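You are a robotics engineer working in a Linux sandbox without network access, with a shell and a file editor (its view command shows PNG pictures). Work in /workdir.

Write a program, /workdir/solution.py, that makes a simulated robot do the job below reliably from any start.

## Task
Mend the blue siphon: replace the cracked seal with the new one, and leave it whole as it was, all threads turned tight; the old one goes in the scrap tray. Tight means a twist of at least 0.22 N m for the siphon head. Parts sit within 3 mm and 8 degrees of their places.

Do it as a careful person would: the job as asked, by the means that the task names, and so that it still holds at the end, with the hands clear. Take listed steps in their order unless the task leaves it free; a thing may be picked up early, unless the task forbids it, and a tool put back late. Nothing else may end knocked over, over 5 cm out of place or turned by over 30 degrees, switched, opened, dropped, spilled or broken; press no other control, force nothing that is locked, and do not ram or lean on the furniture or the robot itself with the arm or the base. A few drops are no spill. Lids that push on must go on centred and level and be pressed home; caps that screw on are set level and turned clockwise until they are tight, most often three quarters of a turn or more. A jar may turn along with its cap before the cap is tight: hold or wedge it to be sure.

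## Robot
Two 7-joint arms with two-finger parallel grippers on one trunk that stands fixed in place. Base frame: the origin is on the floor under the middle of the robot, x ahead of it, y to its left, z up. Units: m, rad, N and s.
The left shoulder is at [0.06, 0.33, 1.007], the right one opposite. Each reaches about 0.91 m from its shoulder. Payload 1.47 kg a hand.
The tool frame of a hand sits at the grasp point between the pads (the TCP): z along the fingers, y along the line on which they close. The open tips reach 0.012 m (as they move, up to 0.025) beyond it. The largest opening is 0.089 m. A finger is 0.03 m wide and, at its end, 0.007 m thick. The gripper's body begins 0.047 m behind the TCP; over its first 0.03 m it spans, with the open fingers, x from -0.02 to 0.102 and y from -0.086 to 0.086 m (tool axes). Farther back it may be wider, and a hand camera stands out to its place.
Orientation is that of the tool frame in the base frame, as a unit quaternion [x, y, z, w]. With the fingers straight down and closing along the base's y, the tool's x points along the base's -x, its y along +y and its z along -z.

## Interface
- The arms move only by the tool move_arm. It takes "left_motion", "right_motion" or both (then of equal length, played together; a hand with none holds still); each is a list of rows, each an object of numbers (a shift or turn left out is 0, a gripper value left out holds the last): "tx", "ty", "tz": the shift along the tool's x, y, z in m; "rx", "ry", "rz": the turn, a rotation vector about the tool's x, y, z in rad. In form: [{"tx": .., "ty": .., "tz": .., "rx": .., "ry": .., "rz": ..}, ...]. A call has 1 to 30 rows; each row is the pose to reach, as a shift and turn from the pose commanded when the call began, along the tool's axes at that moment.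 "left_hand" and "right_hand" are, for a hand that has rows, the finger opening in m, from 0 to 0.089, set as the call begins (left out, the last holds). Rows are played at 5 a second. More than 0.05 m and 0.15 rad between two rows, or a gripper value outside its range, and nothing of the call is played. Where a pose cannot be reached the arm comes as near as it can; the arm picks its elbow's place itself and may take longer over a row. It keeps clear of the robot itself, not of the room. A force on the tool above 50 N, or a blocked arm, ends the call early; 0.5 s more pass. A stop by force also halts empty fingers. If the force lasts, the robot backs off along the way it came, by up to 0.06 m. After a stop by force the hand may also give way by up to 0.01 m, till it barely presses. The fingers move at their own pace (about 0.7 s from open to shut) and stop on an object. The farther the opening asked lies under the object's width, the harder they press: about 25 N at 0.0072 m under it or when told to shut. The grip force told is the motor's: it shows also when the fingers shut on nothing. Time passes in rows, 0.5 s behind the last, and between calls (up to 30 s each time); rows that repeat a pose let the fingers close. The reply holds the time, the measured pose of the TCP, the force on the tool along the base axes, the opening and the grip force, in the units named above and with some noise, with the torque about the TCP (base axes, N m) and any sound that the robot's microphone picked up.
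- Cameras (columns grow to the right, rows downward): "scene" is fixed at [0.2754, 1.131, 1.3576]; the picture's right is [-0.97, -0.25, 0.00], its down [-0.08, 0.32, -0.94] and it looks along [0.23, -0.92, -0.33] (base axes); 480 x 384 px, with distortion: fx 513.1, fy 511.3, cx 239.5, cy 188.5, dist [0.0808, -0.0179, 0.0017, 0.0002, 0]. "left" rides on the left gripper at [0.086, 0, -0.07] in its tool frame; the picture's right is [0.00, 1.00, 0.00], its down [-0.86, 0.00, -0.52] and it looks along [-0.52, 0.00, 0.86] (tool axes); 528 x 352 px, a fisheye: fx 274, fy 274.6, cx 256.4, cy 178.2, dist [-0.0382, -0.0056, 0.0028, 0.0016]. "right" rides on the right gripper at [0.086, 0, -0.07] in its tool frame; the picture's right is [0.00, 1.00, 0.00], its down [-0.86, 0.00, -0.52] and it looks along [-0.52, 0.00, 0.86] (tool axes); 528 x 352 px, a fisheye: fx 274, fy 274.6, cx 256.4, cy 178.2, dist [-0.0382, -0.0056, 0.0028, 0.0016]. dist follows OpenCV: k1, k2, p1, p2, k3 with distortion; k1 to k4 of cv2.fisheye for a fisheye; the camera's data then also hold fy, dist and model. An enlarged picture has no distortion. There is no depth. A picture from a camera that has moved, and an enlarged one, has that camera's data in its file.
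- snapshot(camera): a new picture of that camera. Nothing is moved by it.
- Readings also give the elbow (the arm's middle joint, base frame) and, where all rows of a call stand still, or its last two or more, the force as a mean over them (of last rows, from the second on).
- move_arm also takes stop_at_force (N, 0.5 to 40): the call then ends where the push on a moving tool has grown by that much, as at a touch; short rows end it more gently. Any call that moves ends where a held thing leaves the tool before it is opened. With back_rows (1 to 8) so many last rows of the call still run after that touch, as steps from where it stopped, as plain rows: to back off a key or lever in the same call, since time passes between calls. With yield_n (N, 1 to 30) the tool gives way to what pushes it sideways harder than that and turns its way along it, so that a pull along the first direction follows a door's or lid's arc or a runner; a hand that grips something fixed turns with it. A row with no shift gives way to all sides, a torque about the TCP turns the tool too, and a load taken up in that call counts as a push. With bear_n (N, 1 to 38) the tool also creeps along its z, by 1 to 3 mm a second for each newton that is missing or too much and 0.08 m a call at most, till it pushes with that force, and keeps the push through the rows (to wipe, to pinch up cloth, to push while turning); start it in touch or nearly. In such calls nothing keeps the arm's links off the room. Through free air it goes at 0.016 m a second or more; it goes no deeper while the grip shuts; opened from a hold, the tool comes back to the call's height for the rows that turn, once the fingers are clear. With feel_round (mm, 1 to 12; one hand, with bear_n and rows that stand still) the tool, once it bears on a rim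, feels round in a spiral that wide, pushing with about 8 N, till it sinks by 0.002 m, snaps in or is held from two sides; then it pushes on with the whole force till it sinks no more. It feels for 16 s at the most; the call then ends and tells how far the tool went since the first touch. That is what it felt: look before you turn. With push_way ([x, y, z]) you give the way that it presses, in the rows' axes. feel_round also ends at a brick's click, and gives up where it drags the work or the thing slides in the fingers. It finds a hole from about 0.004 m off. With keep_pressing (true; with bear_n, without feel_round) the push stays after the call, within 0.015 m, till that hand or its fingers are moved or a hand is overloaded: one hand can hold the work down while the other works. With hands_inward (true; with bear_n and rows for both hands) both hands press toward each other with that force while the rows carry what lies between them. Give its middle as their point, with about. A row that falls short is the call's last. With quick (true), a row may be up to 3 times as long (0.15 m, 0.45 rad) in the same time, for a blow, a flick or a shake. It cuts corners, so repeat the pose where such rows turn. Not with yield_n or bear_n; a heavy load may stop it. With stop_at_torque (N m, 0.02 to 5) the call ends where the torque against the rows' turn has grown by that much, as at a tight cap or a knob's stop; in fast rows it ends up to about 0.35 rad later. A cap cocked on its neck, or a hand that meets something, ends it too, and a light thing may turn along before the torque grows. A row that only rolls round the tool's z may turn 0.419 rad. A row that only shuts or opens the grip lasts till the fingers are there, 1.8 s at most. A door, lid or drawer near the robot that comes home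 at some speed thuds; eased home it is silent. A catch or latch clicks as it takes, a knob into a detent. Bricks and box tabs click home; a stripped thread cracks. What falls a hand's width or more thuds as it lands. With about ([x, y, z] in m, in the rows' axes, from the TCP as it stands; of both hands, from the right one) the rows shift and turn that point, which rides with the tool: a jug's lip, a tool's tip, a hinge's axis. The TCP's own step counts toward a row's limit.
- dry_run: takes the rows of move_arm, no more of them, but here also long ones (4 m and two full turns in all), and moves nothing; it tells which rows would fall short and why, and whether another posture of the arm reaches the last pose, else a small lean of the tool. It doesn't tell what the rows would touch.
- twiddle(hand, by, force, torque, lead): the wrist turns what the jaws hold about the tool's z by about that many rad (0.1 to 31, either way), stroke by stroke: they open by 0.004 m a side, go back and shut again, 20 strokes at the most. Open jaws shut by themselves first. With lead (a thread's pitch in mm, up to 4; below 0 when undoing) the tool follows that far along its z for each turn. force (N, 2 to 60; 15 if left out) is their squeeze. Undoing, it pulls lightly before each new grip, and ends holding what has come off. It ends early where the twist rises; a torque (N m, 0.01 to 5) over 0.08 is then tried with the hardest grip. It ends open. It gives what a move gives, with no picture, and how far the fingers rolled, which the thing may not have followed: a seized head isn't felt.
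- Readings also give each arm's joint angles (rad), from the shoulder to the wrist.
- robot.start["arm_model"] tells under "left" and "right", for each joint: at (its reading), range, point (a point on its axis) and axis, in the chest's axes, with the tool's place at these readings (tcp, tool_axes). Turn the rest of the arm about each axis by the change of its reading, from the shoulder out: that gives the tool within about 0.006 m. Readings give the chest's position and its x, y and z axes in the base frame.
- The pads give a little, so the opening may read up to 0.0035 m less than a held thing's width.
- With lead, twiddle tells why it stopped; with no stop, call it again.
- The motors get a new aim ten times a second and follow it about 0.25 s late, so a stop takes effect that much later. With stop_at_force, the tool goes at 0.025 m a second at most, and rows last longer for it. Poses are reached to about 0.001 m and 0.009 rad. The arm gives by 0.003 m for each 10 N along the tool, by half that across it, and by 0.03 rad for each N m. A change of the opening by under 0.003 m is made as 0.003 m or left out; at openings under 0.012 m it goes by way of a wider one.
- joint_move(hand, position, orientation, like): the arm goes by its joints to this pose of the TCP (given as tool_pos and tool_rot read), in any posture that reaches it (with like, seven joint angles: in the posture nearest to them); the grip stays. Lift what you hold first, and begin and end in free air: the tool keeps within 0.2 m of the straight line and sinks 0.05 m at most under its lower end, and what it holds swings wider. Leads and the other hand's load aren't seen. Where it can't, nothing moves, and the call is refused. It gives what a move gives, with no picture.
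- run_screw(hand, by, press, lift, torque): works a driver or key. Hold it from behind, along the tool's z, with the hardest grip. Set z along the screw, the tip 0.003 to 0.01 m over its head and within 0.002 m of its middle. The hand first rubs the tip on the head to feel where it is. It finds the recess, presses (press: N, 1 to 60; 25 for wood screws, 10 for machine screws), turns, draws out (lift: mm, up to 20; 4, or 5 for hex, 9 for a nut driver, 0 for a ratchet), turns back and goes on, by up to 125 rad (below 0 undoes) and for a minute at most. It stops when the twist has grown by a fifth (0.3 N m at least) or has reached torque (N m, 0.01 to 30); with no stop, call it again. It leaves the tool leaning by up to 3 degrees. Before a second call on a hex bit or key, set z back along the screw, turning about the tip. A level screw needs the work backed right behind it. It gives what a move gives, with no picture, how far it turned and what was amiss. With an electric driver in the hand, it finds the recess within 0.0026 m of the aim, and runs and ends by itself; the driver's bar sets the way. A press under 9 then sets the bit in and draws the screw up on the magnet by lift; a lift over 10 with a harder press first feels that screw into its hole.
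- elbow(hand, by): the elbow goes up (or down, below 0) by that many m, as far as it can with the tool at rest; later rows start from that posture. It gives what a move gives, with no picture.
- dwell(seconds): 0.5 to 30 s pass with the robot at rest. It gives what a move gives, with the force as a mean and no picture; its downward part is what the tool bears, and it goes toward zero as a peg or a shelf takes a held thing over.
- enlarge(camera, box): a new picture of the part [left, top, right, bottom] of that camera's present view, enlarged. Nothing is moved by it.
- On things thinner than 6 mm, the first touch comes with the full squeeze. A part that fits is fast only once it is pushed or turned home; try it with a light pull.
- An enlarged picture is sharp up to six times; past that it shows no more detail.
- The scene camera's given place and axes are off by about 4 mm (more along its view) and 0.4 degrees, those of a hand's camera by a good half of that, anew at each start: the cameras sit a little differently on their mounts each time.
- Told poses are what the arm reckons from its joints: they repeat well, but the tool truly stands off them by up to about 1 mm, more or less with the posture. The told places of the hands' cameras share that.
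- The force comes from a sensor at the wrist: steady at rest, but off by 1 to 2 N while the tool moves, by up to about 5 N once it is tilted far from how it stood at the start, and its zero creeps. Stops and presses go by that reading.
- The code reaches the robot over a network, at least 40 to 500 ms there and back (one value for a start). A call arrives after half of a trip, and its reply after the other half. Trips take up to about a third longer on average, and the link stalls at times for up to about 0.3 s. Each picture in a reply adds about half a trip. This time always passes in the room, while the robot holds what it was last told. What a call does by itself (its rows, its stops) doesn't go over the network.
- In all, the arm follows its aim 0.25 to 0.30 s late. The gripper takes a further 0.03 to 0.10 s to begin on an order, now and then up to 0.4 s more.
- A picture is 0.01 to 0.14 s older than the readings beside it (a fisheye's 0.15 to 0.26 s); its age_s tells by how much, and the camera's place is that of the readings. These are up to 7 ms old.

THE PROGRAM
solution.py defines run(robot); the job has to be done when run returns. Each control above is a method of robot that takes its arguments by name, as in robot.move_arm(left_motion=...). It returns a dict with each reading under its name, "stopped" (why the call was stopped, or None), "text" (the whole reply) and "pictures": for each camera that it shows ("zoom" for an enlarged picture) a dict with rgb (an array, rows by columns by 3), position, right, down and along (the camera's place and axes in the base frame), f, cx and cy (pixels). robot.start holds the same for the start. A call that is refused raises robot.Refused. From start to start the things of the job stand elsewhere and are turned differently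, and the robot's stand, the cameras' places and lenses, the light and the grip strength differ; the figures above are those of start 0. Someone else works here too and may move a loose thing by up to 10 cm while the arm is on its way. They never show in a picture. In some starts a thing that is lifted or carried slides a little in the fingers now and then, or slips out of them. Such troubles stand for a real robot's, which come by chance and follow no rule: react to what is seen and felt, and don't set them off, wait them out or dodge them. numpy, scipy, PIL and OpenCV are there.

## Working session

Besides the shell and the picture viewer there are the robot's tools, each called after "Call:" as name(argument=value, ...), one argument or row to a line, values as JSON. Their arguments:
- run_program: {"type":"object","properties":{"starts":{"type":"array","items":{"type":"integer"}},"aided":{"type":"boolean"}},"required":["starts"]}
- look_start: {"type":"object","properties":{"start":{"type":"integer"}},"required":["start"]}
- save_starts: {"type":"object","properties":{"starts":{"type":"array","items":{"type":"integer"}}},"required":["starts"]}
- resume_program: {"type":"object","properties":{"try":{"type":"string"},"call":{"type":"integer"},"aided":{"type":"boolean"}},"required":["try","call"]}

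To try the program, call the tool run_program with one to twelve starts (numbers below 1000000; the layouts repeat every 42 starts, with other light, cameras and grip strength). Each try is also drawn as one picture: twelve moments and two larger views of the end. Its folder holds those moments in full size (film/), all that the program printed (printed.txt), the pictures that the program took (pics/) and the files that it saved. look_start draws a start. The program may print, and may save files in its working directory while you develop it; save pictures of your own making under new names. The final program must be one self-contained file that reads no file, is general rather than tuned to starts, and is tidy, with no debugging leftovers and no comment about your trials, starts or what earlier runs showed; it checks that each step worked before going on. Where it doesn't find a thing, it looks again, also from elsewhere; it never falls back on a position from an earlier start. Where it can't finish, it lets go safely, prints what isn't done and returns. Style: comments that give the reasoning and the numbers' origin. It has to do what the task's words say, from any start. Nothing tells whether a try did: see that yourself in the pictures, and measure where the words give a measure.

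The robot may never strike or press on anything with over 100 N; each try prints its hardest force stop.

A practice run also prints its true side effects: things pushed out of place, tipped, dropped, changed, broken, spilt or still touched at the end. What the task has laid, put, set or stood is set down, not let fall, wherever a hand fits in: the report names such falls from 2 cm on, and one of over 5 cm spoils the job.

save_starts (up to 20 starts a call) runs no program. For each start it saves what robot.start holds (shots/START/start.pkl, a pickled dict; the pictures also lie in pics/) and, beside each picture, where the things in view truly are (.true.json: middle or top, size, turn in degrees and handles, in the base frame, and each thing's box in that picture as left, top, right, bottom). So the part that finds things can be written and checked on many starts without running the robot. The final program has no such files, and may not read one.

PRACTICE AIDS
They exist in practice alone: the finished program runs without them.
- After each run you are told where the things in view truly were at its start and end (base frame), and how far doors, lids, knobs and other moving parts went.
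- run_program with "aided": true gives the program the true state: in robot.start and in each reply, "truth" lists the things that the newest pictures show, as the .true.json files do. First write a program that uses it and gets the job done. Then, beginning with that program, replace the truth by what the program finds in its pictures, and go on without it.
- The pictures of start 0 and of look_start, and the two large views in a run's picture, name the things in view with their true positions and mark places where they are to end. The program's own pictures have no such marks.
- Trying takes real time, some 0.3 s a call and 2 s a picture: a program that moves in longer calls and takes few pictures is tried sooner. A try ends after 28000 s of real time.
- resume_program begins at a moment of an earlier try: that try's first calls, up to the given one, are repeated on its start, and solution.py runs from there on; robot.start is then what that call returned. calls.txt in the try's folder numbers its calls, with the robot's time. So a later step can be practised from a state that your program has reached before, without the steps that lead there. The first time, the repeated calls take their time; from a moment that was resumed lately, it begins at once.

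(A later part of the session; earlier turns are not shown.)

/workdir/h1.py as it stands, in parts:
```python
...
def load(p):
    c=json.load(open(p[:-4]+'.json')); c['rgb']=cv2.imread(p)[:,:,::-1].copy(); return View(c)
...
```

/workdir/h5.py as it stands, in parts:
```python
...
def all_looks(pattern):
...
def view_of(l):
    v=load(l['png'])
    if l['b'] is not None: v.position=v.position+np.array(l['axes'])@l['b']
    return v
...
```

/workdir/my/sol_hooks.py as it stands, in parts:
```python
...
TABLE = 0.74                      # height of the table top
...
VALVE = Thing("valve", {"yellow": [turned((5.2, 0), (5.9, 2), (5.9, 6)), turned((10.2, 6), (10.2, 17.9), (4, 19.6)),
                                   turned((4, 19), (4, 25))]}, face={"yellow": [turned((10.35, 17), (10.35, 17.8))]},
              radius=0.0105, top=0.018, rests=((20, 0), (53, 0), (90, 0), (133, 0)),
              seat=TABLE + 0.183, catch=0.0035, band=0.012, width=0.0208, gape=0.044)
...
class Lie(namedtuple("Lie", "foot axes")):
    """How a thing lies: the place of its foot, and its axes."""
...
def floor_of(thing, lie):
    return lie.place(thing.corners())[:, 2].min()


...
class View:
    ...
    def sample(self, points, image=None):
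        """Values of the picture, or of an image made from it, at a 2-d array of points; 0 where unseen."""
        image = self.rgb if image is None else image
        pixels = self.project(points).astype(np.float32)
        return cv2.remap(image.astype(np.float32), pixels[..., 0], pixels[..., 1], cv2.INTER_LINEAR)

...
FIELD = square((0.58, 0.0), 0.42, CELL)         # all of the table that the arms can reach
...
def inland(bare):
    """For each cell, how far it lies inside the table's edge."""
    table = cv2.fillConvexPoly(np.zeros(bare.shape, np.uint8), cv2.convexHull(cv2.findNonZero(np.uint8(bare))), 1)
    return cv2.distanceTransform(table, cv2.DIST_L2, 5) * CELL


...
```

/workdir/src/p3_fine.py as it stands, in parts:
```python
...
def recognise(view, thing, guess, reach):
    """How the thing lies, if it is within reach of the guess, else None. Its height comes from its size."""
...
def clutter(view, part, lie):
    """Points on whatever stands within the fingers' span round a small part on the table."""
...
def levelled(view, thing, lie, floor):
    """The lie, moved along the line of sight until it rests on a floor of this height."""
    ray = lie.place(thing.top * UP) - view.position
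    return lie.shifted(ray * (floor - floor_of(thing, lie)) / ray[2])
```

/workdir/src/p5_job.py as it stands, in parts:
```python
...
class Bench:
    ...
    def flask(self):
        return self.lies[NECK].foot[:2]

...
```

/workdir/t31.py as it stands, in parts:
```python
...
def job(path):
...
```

```bash
cd /workdir; cat src/hooks.py src/x_drop2.py h24.py ed.py t34.py
```

```text
# ======== practice only ========
import json, traceback, time
np.set_printoptions(precision=1, suppress=True, linewidth=220)
TRUE_NAME = {"head": "siphon head", "valve": "brass valve", "cracked seal": "cracked seal", "new seal": "new seal", "flask": "siphon flask", "scrap tray": "scrap tray"}
MID = {"head": .035, "valve": .0125, "cracked seal": .009, "new seal": .009, "flask": -.074, "scrap tray": .014}
class Spy:
    def __init__(s, r):
        s._r = r; s.start = r.start; s.truth = {}; s.n = 0; s.log = open("moves.txt", "w"); s.ev = open("log.txt", "w"); s.looks = []; s._note(r.start); s.fresh = []; s.Refused = r.Refused
    def _note(s, rep):
        for t in rep.get("truth", []): s.truth[t["name"]] = t
    prev = None
    def watch(s, name):
        names = ("siphon flask", "new seal", "brass valve")
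        if not all(n in s.fresh for n in names[1:]) or min(s.truth[n]["centre"][2] for n in names[1:]) < 0.9: s.prev = None; return
        f, a, b = (s.truth[n] for n in names)
        now = np.array([a["yaw"] - f["yaw"], b["yaw"] - f["yaw"], a["tilt"], b["tilt"]])
        s.inner = (a["centre"], a["tilt"], b["centre"], b["tilt"], s.n)
        if s.prev is not None and np.abs((now - s.prev + 180) % 360 - 180).max() > 3.5: s.say("KICK", now - s.prev, s.inner, s.truth.get("siphon head", {}).get("centre"))
        s.prev = now
    inner = None
    def say(s, *a):
        line = " ".join(("%.2f" % x if isinstance(x, float) else str(x)) for x in (s.n,) + a)
        s.ev.write(line + "\n"); s.ev.flush()
    def __getattr__(s, name):
        f = getattr(s._r, name)
        def g(**kw):
            rep = s.last = f(**kw); s.n += 1; s._note(rep); s.fresh = [t["name"] for t in rep.get("truth", [])]
            s.watch(name)
            if name == "move_arm":
                h = "left" if "left_motion" in kw else "right"
                R = Rotation.from_quat(rep[h + "_tool_rot"]).as_matrix()
                extra = [k for k in rep if "joints allow" not in k and not k.startswith(('left_', 'right_', 'chest', 'time', 'stopped', 'text', 'truth', 'pictures', 'arm_model', 'stops so'))]
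                line = f"{s.n} t{rep['time']} {h[0]} n{len(kw[h+'_motion'])} {rep[h+'_tool_pos']} yaw {np.degrees(np.arctan2(-R[0,1],R[1,1])):.1f} tilt {np.degrees(np.arctan2(R[2,0],-R[2,2])):.1f} F{rep[h+'_contact_force']} T{rep[h+'_ft_torque']} w{rep[h+'_grip_width']} {rep[h+'_gripper_force']} q{rep[h+'_joint angles']} el{rep[h+'_elbow']} {(rep['stopped'] or '')[:200]} {[(k, rep[k]) for k in extra]}"
                s.log.write(line + "\n"); s.log.flush()
                if extra or (rep["stopped"] and "stop_at_force" not in kw): s.say("  !", h, (rep["stopped"] or "")[:200], [(k, rep[k]) for k in extra])
            return rep
        return g
_look = Bench.look
def look(self, arm, thing, guess, pose):
    view, lie = _look(self, arm, thing, guess, pose); r = self.robot
    t = r.truth.get(TRUE_NAME[thing.name]) if TRUE_NAME[thing.name] in r.fresh else None
    r.looks.append(dict(call=r.n, side=arm.side, kind=thing.name, tag="top", guess=guess.foot.tolist(), gaxes=guess.axes.tolist(), truth=t, pos=arm.pos.tolist(), axes=arm.axes.tolist(), cam=list(map(float, view.picture["position"])), b=None if arm.camera_error is None else arm.camera_error.tolist()))
    json.dump(r.looks, open("looks.json", "w"))
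    if lie is None: r.say("look", arm.side[0], thing.name, "NONE", t and (t["centre"], t.get("tilt")))
    else:
        c = lie.place(MID[thing.name] * UP)
        r.say("look", arm.side[0], thing.name, "yaw %.0f" % (arm.pose.yaw / DEG), c * 1000, "y %.1f lean %.0f" % (yaw_of(lie.axes) / DEG, np.arccos(min(lie.axes[2, 2], 1)) / DEG), "q", LASTQ[-1:], "dguess", (lie.foot - guess.foot) * 1000, *(("err", (c - t["centre"]) * 1000, t["yaw"], t.get("tilt")) if t else ()))
    return view, lie
Bench.look = look
LASTQ = []
_settle = settle
def settle(*a):
    r = _settle(*a); LASTQ.append(round(float(r[0]), 2)); return r
def logged(cls, name, show=lambda self, res: res):
    f = getattr(cls, name)
    def g(self, *a, **k):
        res = f(self, *a, **k)
        self.robot.say(name, *[getattr(x, "name", getattr(x, "side", x if isinstance(x, str) else "")) for x in a], "->", show(self, res)); return res
    setattr(cls, name, g)
logged(Bench, "calibrate", lambda s, r: [a.camera_error if a.camera_error is None else a.camera_error * 1000 for a in s.arms])
logged(Bench, "scan", lambda s, r: [x.foot * 1000 for x in r])
logged(Job, "choose_hand", lambda s, r: r and (r[0][0].side, round(r[0][1].yaw / DEG), round(r[0][1].tilt / DEG)))
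logged(Job, "take"); logged(Job, "move"); logged(Job, "recover"); logged(Job, "set_head_on"); logged(Job, "screw_head_down")
logged(Job, "lower", lambda s, r: round(float(r) * 1000, 1))
_edge = Thing.is_on_edge
SPY = []
def is_on_edge(self, short):
    SPY[0].say("  tap", round(float(short) * 1000, 1)); return _edge(self, short)
Thing.is_on_edge = is_on_edge
logged(Job, "leave_head", lambda s, r: round(s.undone / DEG))
logged(Job, "seating_yaw", lambda s, r: r and round(r / DEG))
import pickle
THINGS = {t.name: t for t in (HEAD, VALVE, NEW_SEAL, OLD_SEAL, NECK, TRAY)}
def dump(j):
    st = dict(lies={t.name: tuple(l) for t, l in j.lies.items()}, stack=[t.name for t in j.stack], bare=np.packbits(j.bare), turner=j.turner.side,
              plain={k: getattr(j, k) for k in ("dish", "board", "first_yaw", "undone", "failed_grips")},
              arms=[dict(pose=tuple(a.pose), plain={k: getattr(a, k) for k in ("aim_pos", "aim_axes", "opening", "camera_error")}) for a in j.arms])
    pickle.dump(st, open("state_%d.pkl" % j.robot.n, "wb"))
_step = Job.step
def step(self):
    dump(self); return _step(self)
Job.step = step
_untwist = Arm.untwist
def untwist(self):
    q = self.joints
    try: _untwist(self)
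    except Exception as e: self.robot.say("untwist refused", repr(e)); raise
    self.robot.say("untwist", self.side, q, "->", self.joints, (self.pos - self.pose.pos) * 1000)
Arm.untwist = untwist
def restore(robot, st):
    robot.start.setdefault("pictures", {})
    for c in ("left", "right"): robot.start["pictures"].update(robot.snapshot(camera=c)["pictures"])
    robot.start.update({k: v for k, v in robot.dwell(seconds=0.5).items() if k != "pictures"})
    j = Job(Spy(robot)); SPY.append(j.robot)
    j.lies = {THINGS[n]: Lie(*l) for n, l in st["lies"].items()}; j.stack = [THINGS[n] for n in st["stack"]]
    j.bare = np.unpackbits(st["bare"])[:FIELD.shape[0] * FIELD.shape[1]].reshape(FIELD.shape[:2]) > 0
    j.__dict__.update(st["plain"])
    for a, s in zip(j.arms, st["arms"]): a.pose = Pose(*s["pose"]); a.__dict__.update(s["plain"])
    j.turner, j.holder = j.arms if st["turner"] == "left" else j.arms[::-1]
    return j
_mend = Job.mend
def mend(self):
    try: _mend(self)
    except Exception:
        self.robot.say(traceback.format_exc()); raise
    finally: self.robot.say("calls", self.robot.n)
Job.mend = mend
_run = run
def run(robot):
    r = Spy(robot); SPY.append(r); _run(r)
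    T = r.truth
    if "new seal" in T: print("rel", (T["new seal"]["yaw"] - T["siphon flask"]["yaw"]) % 30, r.n)


# ======== experiment: let the valve fall at random points of its carries ========
RNG, JOB, PLAN = [], [], dict(left=3, armed=None)
_play = Arm.play
def play(self, poses, opening=None, **options):
    part = self.load
    if part is VALVE and PLAN["armed"] is not None and not options and len(poses) >= 3:
        PLAN["armed"] -= len(poses)
        if PLAN["armed"] < 0:
            k = max(len(poses) + PLAN["armed"], 1); k = min(k, len(poses) - 1)
            PLAN["armed"] = None; PLAN["left"] -= 1
            _play(self, poses[:k])
            self.robot.say("=== drop", part.name, self.pos * 1000)
            _play(self, poses[k:], self.width + 0.003)
            self.fingers(self.width + 0.006)
            raise Dropped("let go")
    return _play(self, poses, opening, **options)
Arm.play = play
_lift = Job.lift
def lift(self, arm, part):
    up = self.lies[part].upright
    _lift(self, arm, part)
    PLAN["armed"] = int(RNG[0].integers(2, 14)) if part is VALVE and up and PLAN["left"] else None
Job.lift = lift
_survey = Bench.survey
def survey(self):
    JOB.append(self); RNG.append(np.random.default_rng(int(abs(self.robot.start["left_tool_pos"][0]) * 1e4))); _survey(self)
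Bench.survey = survey
_recover = Job.recover
def recover(self):
    part = next(a.load for a in self.arms if a.load)
    try: _recover(self)
    finally:
        t = self.robot.truth.get(TRUE_NAME[part.name], {})
        l = self.lies.get(part)
        print("drop", part.name, self.robot.n, t.get("centre"), t.get("tilt"), "| seen", l and np.round(middle(part, l) * 1000), l and round(np.arccos(np.clip(l.axes[2, 2], -1, 1)) / DEG))
Job.recover = recover
def set_head_on(self):
    print("VALVE HOME", self.robot.n); self.tight = True
Job.set_head_on = set_head_on
import os; os.environ['OMP_NUM_THREADS']='1'
from h5 import *
cv2.setNumThreads(1)
def one(l):
    v=view_of(l); g=Lie(np.array(l['guess']),np.array(l['gaxes'])); lie=recognise(v,VALVE,g,.025)
    if lie is None: return None
    lie=levelled(v,VALVE,lie,TABLE); c=clutter(v,VALVE,lie); im=v.rgb[:,:,::-1].copy()
    for p in v.project(c[len(c)//2:]-[0,0,.011]): cv2.circle(im,tuple(np.int32(p)),3,(0,0,255),-1)
    return len(c)//2, cv2.resize(im,(250,250))
if __name__=='__main__':
    L=[l for l in all_looks('runs/06[3-9]*')+all_looks('runs/072*') if l['kind']=='valve' and abs(floor_of(VALVE,Lie(np.array(l['guess']),np.array(l['gaxes'])))-TABLE)<.001]
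    L=L[::2]
    with Pool() as P: R=P.map(one,L)
    R=[(r[0],l['png'][5:].replace('/pics/',' ')[:-9],r[1]) for l,r in zip(L,R) if r]
    print(len(R),'zero',sum(r[0]==0 for r in R))
    S={}
    for r in R:
        if r[0]: S.setdefault(r[1].split()[0],[]).append(r)
    for k,v in S.items(): print(k,[r[0] for r in v])
    ims=[cv2.putText(r[2],r[1],(2,12),0,.45,(0,255,255)) for v in S.values() for r in (v[0],v[-1])[:len(v)]][:30]
    ims+=[ims[0]*0]*(-len(ims)%6)
    cv2.imwrite('my/m.png',np.vstack([np.hstack(ims[i:i+6]) for i in range(0,len(ims),6)]))
def edit(p,pairs):
    s=open(p).read()
    for a,b in pairs:
        assert s.count(a)==1,(s.count(a),a)
        s=s.replace(a,b)
    open(p,'w').write(s)
def cut(p,a,b,new):
    s=open(p).read(); assert s.count(a)==1,(s.count(a),a); i=s.index(a); j=s.index(b,i) if b else len(s); open(p,'w').write(s[:i]+new+s[j:])
J='src/p5_job.py'; F='src/p3_fine.py'; B='src/p1_base.py'; A='src/p4_arm.py'; V='src/p2_view.py'
# kinematic mock: does a fallen or moved part get back to where it can be used?
import os; os.environ['OMP_NUM_THREADS']='1'
from t31 import *
import sys,collections,time
from multiprocessing import Pool
rng=None
class Done(Exception): pass
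def put(arm,pose): arm.pose=pose; arm.pos=pose.pos; arm.axes=tool_axes(pose.yaw,pose.tilt)
def take(self,arm,part,pose):
    if sys._getframe(1).f_code.co_name=='set_head_on': raise Done
    o=self.other(arm); put(o,self.rest_pose(o))
    put(arm,pose); arm.hold(part,self.lies.pop(part)); self.trace.append(f'{arm.side[0]}{pose.tilt/DEG:.0f}'); return True
def lower(self,arm,pose): put(arm,pose); return 0.
def let_go(self,arm,floor):
    part,lie=arm.load,arm.carried(); arm.load=None; ax=lie.axes[:,2]; lean=np.arccos(min(ax[2],1))/DEG; xy=middle(part,lie)[:2]
    if lean<(30 if part is HEAD else 21): self.lies[part]=resting(part,xy+rng.normal(0,.003,2)*(lean>5),TABLE,yaw_of(lie.axes))
    else:
        rests=[r for r in part.rests if r[0]>40 and (part,r[0])!=(VALVE,53) and r[0]!=60]
        r=min(rests,key=lambda r:abs(r[0]-lean)+rng.random())
        self.lies[part]=resting(part,xy+rng.normal(0,.006,2),TABLE,bearing(ax)+rng.normal(0,6*DEG),r[0]*DEG,r[1]*DEG)
    self.trace.append(f'>{lean:.0f}')
def put_in_flask(self,arm): raise Done
Job.take=take; Job.lower=lower; Job.let_go=let_go; Job.check=lambda *a:False; Job.put_in_flask=put_in_flask
def one(d):
    global rng
    path=None
    for p in sorted(glob.glob(d+'/state_*.pkl'),key=lambda p:int(p.split('_')[-1][:-4])):
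        k=job(p)
        if k.stack==[NECK,NEW_SEAL] and k.lies[VALVE].upright and k.lies[HEAD].upright: path=p; break
    if path is None: return []
    out=[]; r0=np.random.default_rng(int(d.split('start')[1]))
    for name,part in (('valve',VALVE),('valve',VALVE),('seal',NEW_SEAL),('head',HEAD),('moved',HEAD),('moved',HEAD),('moved',HEAD)):
        j=job(path); j.trace=[]; j.failed_grips=[]
        spot=j.dish if part is NEW_SEAL else j.lies[part].foot[:2]
        if part is NEW_SEAL: j.stack=[NECK]
        if part is HEAD: j.stack=[NECK,NEW_SEAL,VALVE]; j.lies[VALVE]=resting(VALVE,j.flask,VALVE.seat)
        for _ in range(500):
            xy=spot+(r0.uniform(.07,.1)*heading(r0.uniform(0,7)) if name=='moved' else r0.normal(0,.04,2))
            rad=.045 if part is HEAD else part.radius
            if j.on_table(xy,.003) and inland(j.bare)[np.linalg.norm(FIELD-xy,axis=-1)<.004].min()>rad and xy[0]<j.board-rad and not any(apart(xy,c.xy)<c.radius*(.8 if c.radius>.05 else 1)+rad for c in j.columns('table',part) if c.bottom<TABLE+.015): break
        rests=[(0,0)] if name=='moved' else [r for r in part.rests if r[0]>40 and r[0]!=60]+[(90,0)]*3*(part is VALVE)
        r=rests[r0.integers(len(rests))]; j.lies[part]=resting(part,xy,TABLE,r0.uniform(0,7),r[0]*DEG,r[1]*DEG)
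        rng=np.random.default_rng(1); res='loop'; t=time.time()
        try:
            for n in range(7):
                j.set_head_on() if part is HEAD else j.move(part,'flask')
        except Done: res=n
        except Unfinished as e: res=str(e)[:14]
        out.append((name,res,d[5:],r[0],np.round(xy*1000).tolist(),' '.join(j.trace),round(time.time()-t,1)))
    return out
if __name__=='__main__':
    D=sorted(glob.glob(sys.argv[1]))
    with Pool() as P: R=sum(P.map(one,D),[])
    for name in ('valve','seal','head','moved'):
        print(name,dict(collections.Counter(r[1] for r in R if r[0]==name)),'tmax',max(r[-1] for r in R if r[0]==name))
        for r in [r for r in R if r[0]==name and (isinstance(r[1],str) or r[1]>3)][:10]: print('   ',*r[1:])
```

```bash
cd /workdir; cat h5.py | head -40; cat > h25.py <<'EOF'
import os; os.environ['OMP_NUM_THREADS']='1'
from h5 import *
cv2.setNumThreads(1)
def one(l):
    v=view_of(l); g=Lie(np.array(l['guess']),np.array(l['gaxes'])); lie=recognise(v,VALVE,g,.025)
    if lie is None: return None
    lie=levelled(v,VALVE,lie,TABLE); c=clutter(v,VALVE,lie)
    if not len(c): return (0,)
    c=c[len(c)//2:]-[0,0,.011]
    rgb=v.sample(c[None])/255; hsv=cv2.cvtColor(rgb.astype(np.float32),cv2.COLOR_RGB2HSV)[0]
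    return len(c), np.percentile(hsv,[10,50,90],axis=0).T
if __name__=='__main__':
    L=[l for l in all_looks('runs/06[3-9]*')+all_looks('runs/072*') if l['kind']=='valve' and abs(floor_of(VALVE,Lie(np.array(l['guess']),np.array(l['gaxes'])))-TABLE)<.001]
    L=L[::2]
    with Pool() as P: R=P.map(one,L)
    np.set_printoptions(precision=2,suppress=True)
    seen={}
    for l,r in zip(L,R):
        if r and r[0]>15:
            k=l['png'][5:].split('/')[0]
            if seen.get(k,0)<2: print(l['png'][5:].replace('/pics/',' ')[:-9],r[0],*r[1])
            seen[k]=seen.get(k,0)+1
EOF
time python3 h25.py
```

```text
from h1 import *
import glob,os
from multiprocessing import Pool
def tube(radius,*ends):
    (x0,z0),(x1,z1)=ends; lean=np.arctan2(x1-x0,z1-z0)
    return Rotation.from_euler('y',lean).apply(turned((radius,0),(radius,np.hypot(x1-x0,z1-z0))))+np.array([x0,0,z0])/1000
FULL={"red":HEAD.shape["red"],"grey":HEAD.shape["grey"]+[turned((26,0),(26,20)),np.r_[tube(5,(20,52),(45,52)),tube(5,(48,49.5),(48.5,48.5))],tube(5,(48,49.5),(54.5,33.5))]}
def all_looks(pattern):
    out=[]
    for d in sorted(glob.glob(pattern)):
        if not os.path.exists(d+'/looks.json'): continue
        zs=sorted(glob.glob(d+'/pics/*_zoom.png'), key=lambda p:int(os.path.basename(p).split('_')[0]))
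        cams=[np.array(json.load(open(z[:-4]+'.json'))['position']) for z in zs]; i=0
        for l in json.load(open(d+'/looks.json')):
            j=next((j for j in range(i,len(zs)) if np.allclose(cams[j],l['cam'],atol=2e-4)),None)
            if j is None: continue
            l['png']=zs[j]; i=j+1; out.append(l)
    return out
def view_of(l):
    v=load(l['png'])
    if l['b'] is not None: v.position=v.position+np.array(l['axes'])@l['b']
    return v
def one(l):
    v=view_of(l); g=Lie(np.array(l['guess']),np.array(l['gaxes'])); res=[]
    for shape in (HEAD.shape,FULL):
        lies=[resting(HEAD,middle(HEAD,g),floor_of(HEAD,g),yaw_of(g.axes)+y*DEG) for y in HEAD.yaws]
        sc,r=match(v,shape,lies,.035)[0]
        s0,_=settle(v,shape,r,SLIDE,SPIN)
        s,lie=settle(v,shape,r,SLIDE,SPIN,RISE); dz=lie.foot[2]-g.foot[2]
        lie=levelled(v,HEAD,lie,floor_of(HEAD,g))
        res.append([sc,s0,s,dz*1000,*((lie.foot[:2]-l['truth']['centre'][:2])*1000),wrap(yaw_of(lie.axes)-l['truth']['yaw']*DEG)/DEG])
    return res
if __name__=='__main__':
    L=[l for l in all_looks('runs/060*') if l['kind']=='head' and l['truth'] and l['b'] is not None and apart(l['guess'],l['truth']['centre'])<.02]
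    with Pool() as P: R=np.array(P.map(one,L))
    np.set_printoptions(precision=2)
    onf=np.array([l['guess'][2]>.8 for l in L])
    for m in (onf,~onf):
        print(m.sum())
        for k in (0,1): print(' min',R[m,k].min(0),'mean',R[m,k].mean(0),'sd',R[m,k].std(0))
063_start118 169 38 [193.23 194.72 196.44] [0.18 0.19 0.2 ] [0.55 0.58 0.6 ]
064_start126 172 83 [198.32 200.34 203.06] [0.15 0.17 0.19] [0.72 0.76 0.78]
065_start1005 171 30 [190.43 194.96 196.64] [0.18 0.19 0.2 ] [0.53 0.67 0.68]
065_start1005 270 67 [190.33 193.43 196.65] [0.17 0.19 0.21] [0.62 0.64 0.66]
065_start1009 441 37 [40.38 50.48 75.25] [0.03 0.05 0.18] [0.27 0.33 0.55]
065_start1010 347 98 [ 29.06  34.98 205.25] [0.02 0.14 0.35] [0.08 0.32 0.45]
065_start1014 518 501 [ 44.8   72.64 140.47] [0.05 0.1  0.16] [0.06 0.25 0.49]
065_start1014 526 338 [60.37 70.21 81.01] [0.08 0.1  0.12] [0.33 0.46 0.57]
066_start142 185 57 [189.56 193.49 197.46] [0.18 0.19 0.2 ] [0.59 0.6  0.62]
066_start145 258 57 [ 44.44  71.73 211.2 ] [0.02 0.08 0.25] [0.24 0.36 0.49]
066_start148 271 179 [ 31.95  62.09 186.58] [0.02 0.06 0.1 ] [0.31 0.37 0.93]
067_start142 187 98 [188.31 193.06 197.31] [0.17 0.19 0.21] [0.62 0.65 0.68]
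067_start149 170 274 [200.89 202.91 204.99] [0.15 0.17 0.19] [0.73 0.76 0.77]
067_start149 255 503 [201.18 203.65 205.53] [0.15 0.17 0.19] [0.64 0.67 0.7 ]
069_start166 180 149 [ 45.78  55.78 190.89] [0.14 0.17 0.3 ] [0.36 0.43 0.69]
069_start166 250 360 [ 42.48 184.54 190.3 ] [0.14 0.18 0.21] [0.44 0.61 0.79]
069_start170 279 260 [ 99.84 211.99 227.24] [0.02 0.05 0.32] [0.24 0.41 0.52]
069_start172 170 264 [204.24 206.49 209.2 ] [0.16 0.18 0.19] [0.75 0.79 0.81]
069_start173 182 66 [ 42.75  77.72 190.48] [0.15 0.47 0.82] [0.13 0.28 0.79]
069_start173 211 70 [ 43.76  80.3  187.46] [0.15 0.42 0.81] [0.15 0.29 0.69]
069_start175 252 165 [47.84 49.19 51.8 ] [0.2  0.23 0.26] [0.35 0.7  0.75]
072_start1017 304 367 [48.8  50.24 61.48] [0.14 0.16 0.2 ] [0.38 0.82 0.88]
072_start1017 312 452 [ 48.05  49.75 102.88] [0.13 0.14 0.21] [0.43 0.91 0.96]
072_start1018 179 19 [ 44.53 136.48 191.15] [0.14 0.39 0.56] [0.14 0.23 0.29]
072_start1020 316 337 [36.98 39.98 46.97] [0.62 0.76 0.93] [0.55 0.69 0.89]
072_start1020 323 289 [38.19 40.33 47.81] [0.66 0.72 0.84] [0.59 0.76 0.91]
072_start1022 391 301 [ 61.5   65.24 152.36] [0.11 0.13 0.21] [0.18 0.51 0.6 ]
072_start1022 397 265 [ 61.73  66.35 175.35] [0.1  0.13 0.2 ] [0.17 0.45 0.54]
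072_start1023 268 388 [41.68 44.41 49.26] [0.51 0.55 0.91] [0.57 0.75 0.82]
072_start1023 278 419 [41.8  44.45 49.26] [0.54 0.61 0.79] [0.44 0.7  0.8 ]
072_start1024 193 79 [ 39.82  44.37 181.21] [0.3  0.71 0.85] [0.23 0.67 0.87]
072_start1024 269 26 [38.2  41.41 46.54] [0.47 0.77 0.84] [0.36 0.69 0.8 ]
072_start1025 442 323 [46.96 48.77 55.32] [0.13 0.16 0.21] [0.14 0.67 0.81]
072_start1027 184 19 [165.21 169.37 171.58] [0.22 0.23 0.24] [0.25 0.28 0.28]
072_start1027 255 27 [167.12 169.75 182.95] [0.22 0.23 0.26] [0.24 0.26 0.28]
072_start1028 175 16 [ 22.58  51.42 218.46] [0.03 0.22 0.35] [0.06 0.12 0.25]
072_start1028 360 257 [ 19.23  42.37 273.58] [0.01 0.06 0.52] [0.09 0.28 0.57]
real	1m38.963s
user	2m44.619s
sys	0m28.074s
```

```bash
cd /workdir; for s in 1018 1022 1024 1025 1023 1028 1020; do echo == $s; cat runs/072_start$s/printed.txt | cut -c1-200; grep -n "=== drop" runs/072_start$s/log.txt; done; ls runs/072_start1018; python3 - <<'EOF'
import json,glob
for f in sorted(glob.glob('shots/900042/pics/*scene.true.json')): print(json.dumps(json.load(open(f)))[:3000])
EOF
```

```text
== 1018
drop valve 151 [0.496, 0.127, 0.752] 51 | seen [498. 125. 752.] 54
drop valve 387 [0.372, 0.032, 0.752] 51 | seen [372.  32. 752.] 129
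drop valve 458 [0.633, -0.003, 0.75] 91 | seen [633.  -4. 751.] 93
drop valve 590 [0.675, -0.091, 0.75] 91 | seen [408. 117. 752.] 0
Stopped: the valve is nowhere to be seen.
Not done: the valve into the new seal; the head back on, tight.
rel 13.0 594
18:130 === drop valve [ 503.4  108.8 1001.3]
95:321 === drop valve [425.  -20.  993.7]
156:527 === drop valve [551.   44.2 993.6]
== 1022
drop valve 159 [0.686, -0.048, 0.751] 131 | seen [686. -48. 752.] 49
drop valve 522 [0.75, -0.126, 0.752] 51 | seen [519.  94. 752.] 0
Stopped: the valve is nowhere to be seen.
Not done: the valve into the new seal; the head back on, tight.
rel 13.0 526
19:132 === drop valve [ 587.2   40.3 1001. ]
122:425 === drop valve [595.9 -15.6 994. ]
== 1024
drop valve 162 [0.488, 0.082, 0.75] 91 | seen [489.  83. 751.] 96
drop valve 401 [0.744, -0.143, 0.75] 91 | seen [427. -10. 752.] 0
Stopped: the valve is nowhere to be seen.
Not done: the valve into the new seal; the head back on, tight.
rel 14.0 405
19:140 === drop valve [ 462.3  136.4 1001.2]
68:302 === drop valve [ 596.8 -106.8  994. ]
== 1025
drop valve 144 [0.512, -0.072, 0.75] 91 | seen [514. -73. 750.] 92
drop valve 274 [0.551, -0.089, 0.75] 91 | seen [552. -91. 751.] 95
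drop valve 399 [0.857, -0.021, 0.751] 97 | seen [858. -21. 752.] 108
Stopped: neither hand has the reach and the room to move the valve.
Not done: the valve into the new seal; the head back on, tight.
rel 13.0 403
18:132 === drop valve [517.  -92.4 859.9]
55:256 === drop valve [ 636.6 -131.8  949.4]
76:313 === drop valve [642.4 -16.8 994.5]
== 1023
drop valve 157 [0.628, -0.144, 0.751] 131 | seen [ 628. -144.  752.] 131
Stopped: the same step keeps failing.
Not done: the valve into the new seal; the head back on, tight.
rel 13.0 414
18:128 === drop valve [ 533.9 -116.8 1000.6]
== 1028
drop valve 149 [0.612, -0.15, 0.75] 91 | seen [ 612. -150.  751.] 93
drop valve 257 [0.623, -0.236, 0.75] 91 | seen [ 623. -236.  751.] 96
drop valve 286 [0.652, -0.227, 0.75] 91 | seen [ 653. -227.  751.] 93
drop valve 319 [0.606, -0.281, 0.75] 91 | seen [ 605. -280.  751.] 94
Stopped: the same step keeps failing.
Not done: the valve into the new seal; the head back on, tight.
rel 11.0 479
18:129 === drop valve [ 583.8 -161.4 1001.8]
54:245 === drop valve [ 603.5 -230.6  971.8]
== 1020
drop valve 274 [0.576, -0.008, 0.75] 91 | seen [576.  -9. 751.] 93
drop valve 497 [0.435, -0.056, 0.754] 91 | seen [475.  -7. 752.] 0
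Stopped: the valve is nowhere to be seen.
Not done: the valve into the new seal; the head back on, tight.
rel 13.0 501
44:214 === drop valve [491.5 -59.7 993.4]
85:343 === drop valve [474.8  -6.5 950.3]
calls.txt
film
film.png
log.txt
looks.json
moves.txt
pics
printed.txt
solution.py
state_0.pkl
state_116.pkl
state_151.pkl
state_184.pkl
state_212.pkl
state_218.pkl
state_227.pkl
state_230.pkl
state_236.pkl
state_239.pkl
state_245.pkl
state_251.pkl
state_284.pkl
state_307.pkl
state_387.pkl
state_394.pkl
state_431.pkl
state_458.pkl
state_486.pkl
state_509.pkl
{"time_s": 0.0, "things": [{"name": "siphon flask", "centre": [0.533, 0.145, 0.829], "size": [0.088, 0.088, 0.178], "yaw": -88.0, "tilt": 0, "foot_top_z": [0.74, 0.918], "box": [182, 216, 225, 296]}, {"name": "new seal", "centre": [0.52, -0.024, 0.753], "size": [0.034, 0.034, 0.018], "yaw": -57.0, "tilt": 0, "foot_top_z": [0.744, 0.762], "box": [222, 316, 241, 334]}, {"name": "siphon head", "centre": [0.533, 0.144, 0.938], "size": [0.117, 0.052, 0.07], "yaw": -88.0, "tilt": 0, "foot_top_z": [0.903, 0.973], "box": [188, 176, 216, 218]}, {"name": "scrap", "top": [0.69, 0.155, 0.744], "size": [0.094, 0.094], "yaw": -90.0}]}
```

```bash
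cd /workdir; cat t31.py; python3 - <<'EOF'
from t31 import *
import glob
for d in sorted(glob.glob('runs/072*')):
    p=sorted(glob.glob(d+'/state_*.pkl'))[0]; j=job(p); m=inland(j.bare)>0
    print(d, FIELD[m].min(0).round(2), FIELD[m].max(0).round(2), round(j.board,2), j.flask.round(2))
EOF
```

```text
import pickle,glob,json,numpy as np
from solution import *
class R: pass
def job(path):
    st=pickle.load(open(path,'rb')); r=R(); r.start=pickle.load(open(sorted(glob.glob('shots/*'))[0]+'/start.pkl','rb')); j=Job(r)
    j.lies = {THINGS[n]: Lie(*l) for n, l in st["lies"].items()}; j.stack = [THINGS[n] for n in st["stack"]]
    j.bare = np.unpackbits(st["bare"])[:FIELD.shape[0] * FIELD.shape[1]].reshape(FIELD.shape[:2]) > 0
    j.__dict__.update(st["plain"])
    for a, s in zip(j.arms, st["arms"]): a.pose = Pose(*s["pose"]); a.__dict__.update(s["plain"])
    j.turner, j.holder = j.arms if st["turner"] == "left" else j.arms[::-1]
    r.say=lambda *a:None; r.n=0
    return j
if __name__=='__main__':
    j=job('runs/067_start151/state_206.pkl'); lie=j.lies[VALVE]; print(j.board,j.flask,j.lies[HEAD].foot,yaw_of(j.lies[HEAD].axes)/DEG)
    for arm in j.arms:
        for yaw in j.grip_yaws(arm,VALVE,lie):
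            for tilt in (-25,-12,0,12,25,40):
                p=grip_pose(VALVE,lie,yaw,tilt*DEG); b=hand_balls(VALVE.gape,tips=False); cols=j.columns(VALVE)
                g=np.array([[clearance([p],b[i:i+1],[c],j.board)[0] for c in cols] for i in range(len(b))])
                i,k=np.unravel_index(g.argmin(),g.shape)
                print(arm.side,round(yaw/DEG),tilt,'gap %.0f'%(g.min()*1000),'ball',b[i]*1000,'col',cols[k].xy*1000,round(cols[k].radius*1000),round(cols[k].top*1000),'slack %.0f'%(arm.slack(p)*1000))
runs/072_start1017 [ 0.3 -0.4] [1.  0.1] 0.72 [0.4 0. ]
runs/072_start1018 [ 0.3 -0.4] [1.  0.2] 0.74 [0.5 0.2]
runs/072_start1019 [ 0.4 -0.4] [0.9 0.3] 0.87 [0.6 0.1]
runs/072_start1020 [ 0.3 -0.4] [1.  0.1] 0.78 [ 0.5 -0.1]
runs/072_start1021 [ 0.3 -0.4] [1.  0.2] 0.8 [0.5 0.2]
runs/072_start1022 [ 0.4 -0.4] [1.  0.3] 0.83 [0.6 0.1]
runs/072_start1023 [ 0.3 -0.4] [0.9 0.1] 0.74 [ 0.4 -0.1]
runs/072_start1024 [ 0.3 -0.4] [1.  0.2] 0.74 [0.4 0. ]
runs/072_start1025 [ 0.4 -0.4] [1.  0.2] 0.85 [0.6 0. ]
runs/072_start1026 [ 0.3 -0.4] [1.  0.1] 0.8 [ 0.7 -0.1]
runs/072_start1027 [ 0.3 -0.4] [0.9 0.2] 0.8 [0.5 0.1]
runs/072_start1028 [ 0.3 -0.4] [1.  0.2] 0.76 [ 0.5 -0. ]
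```

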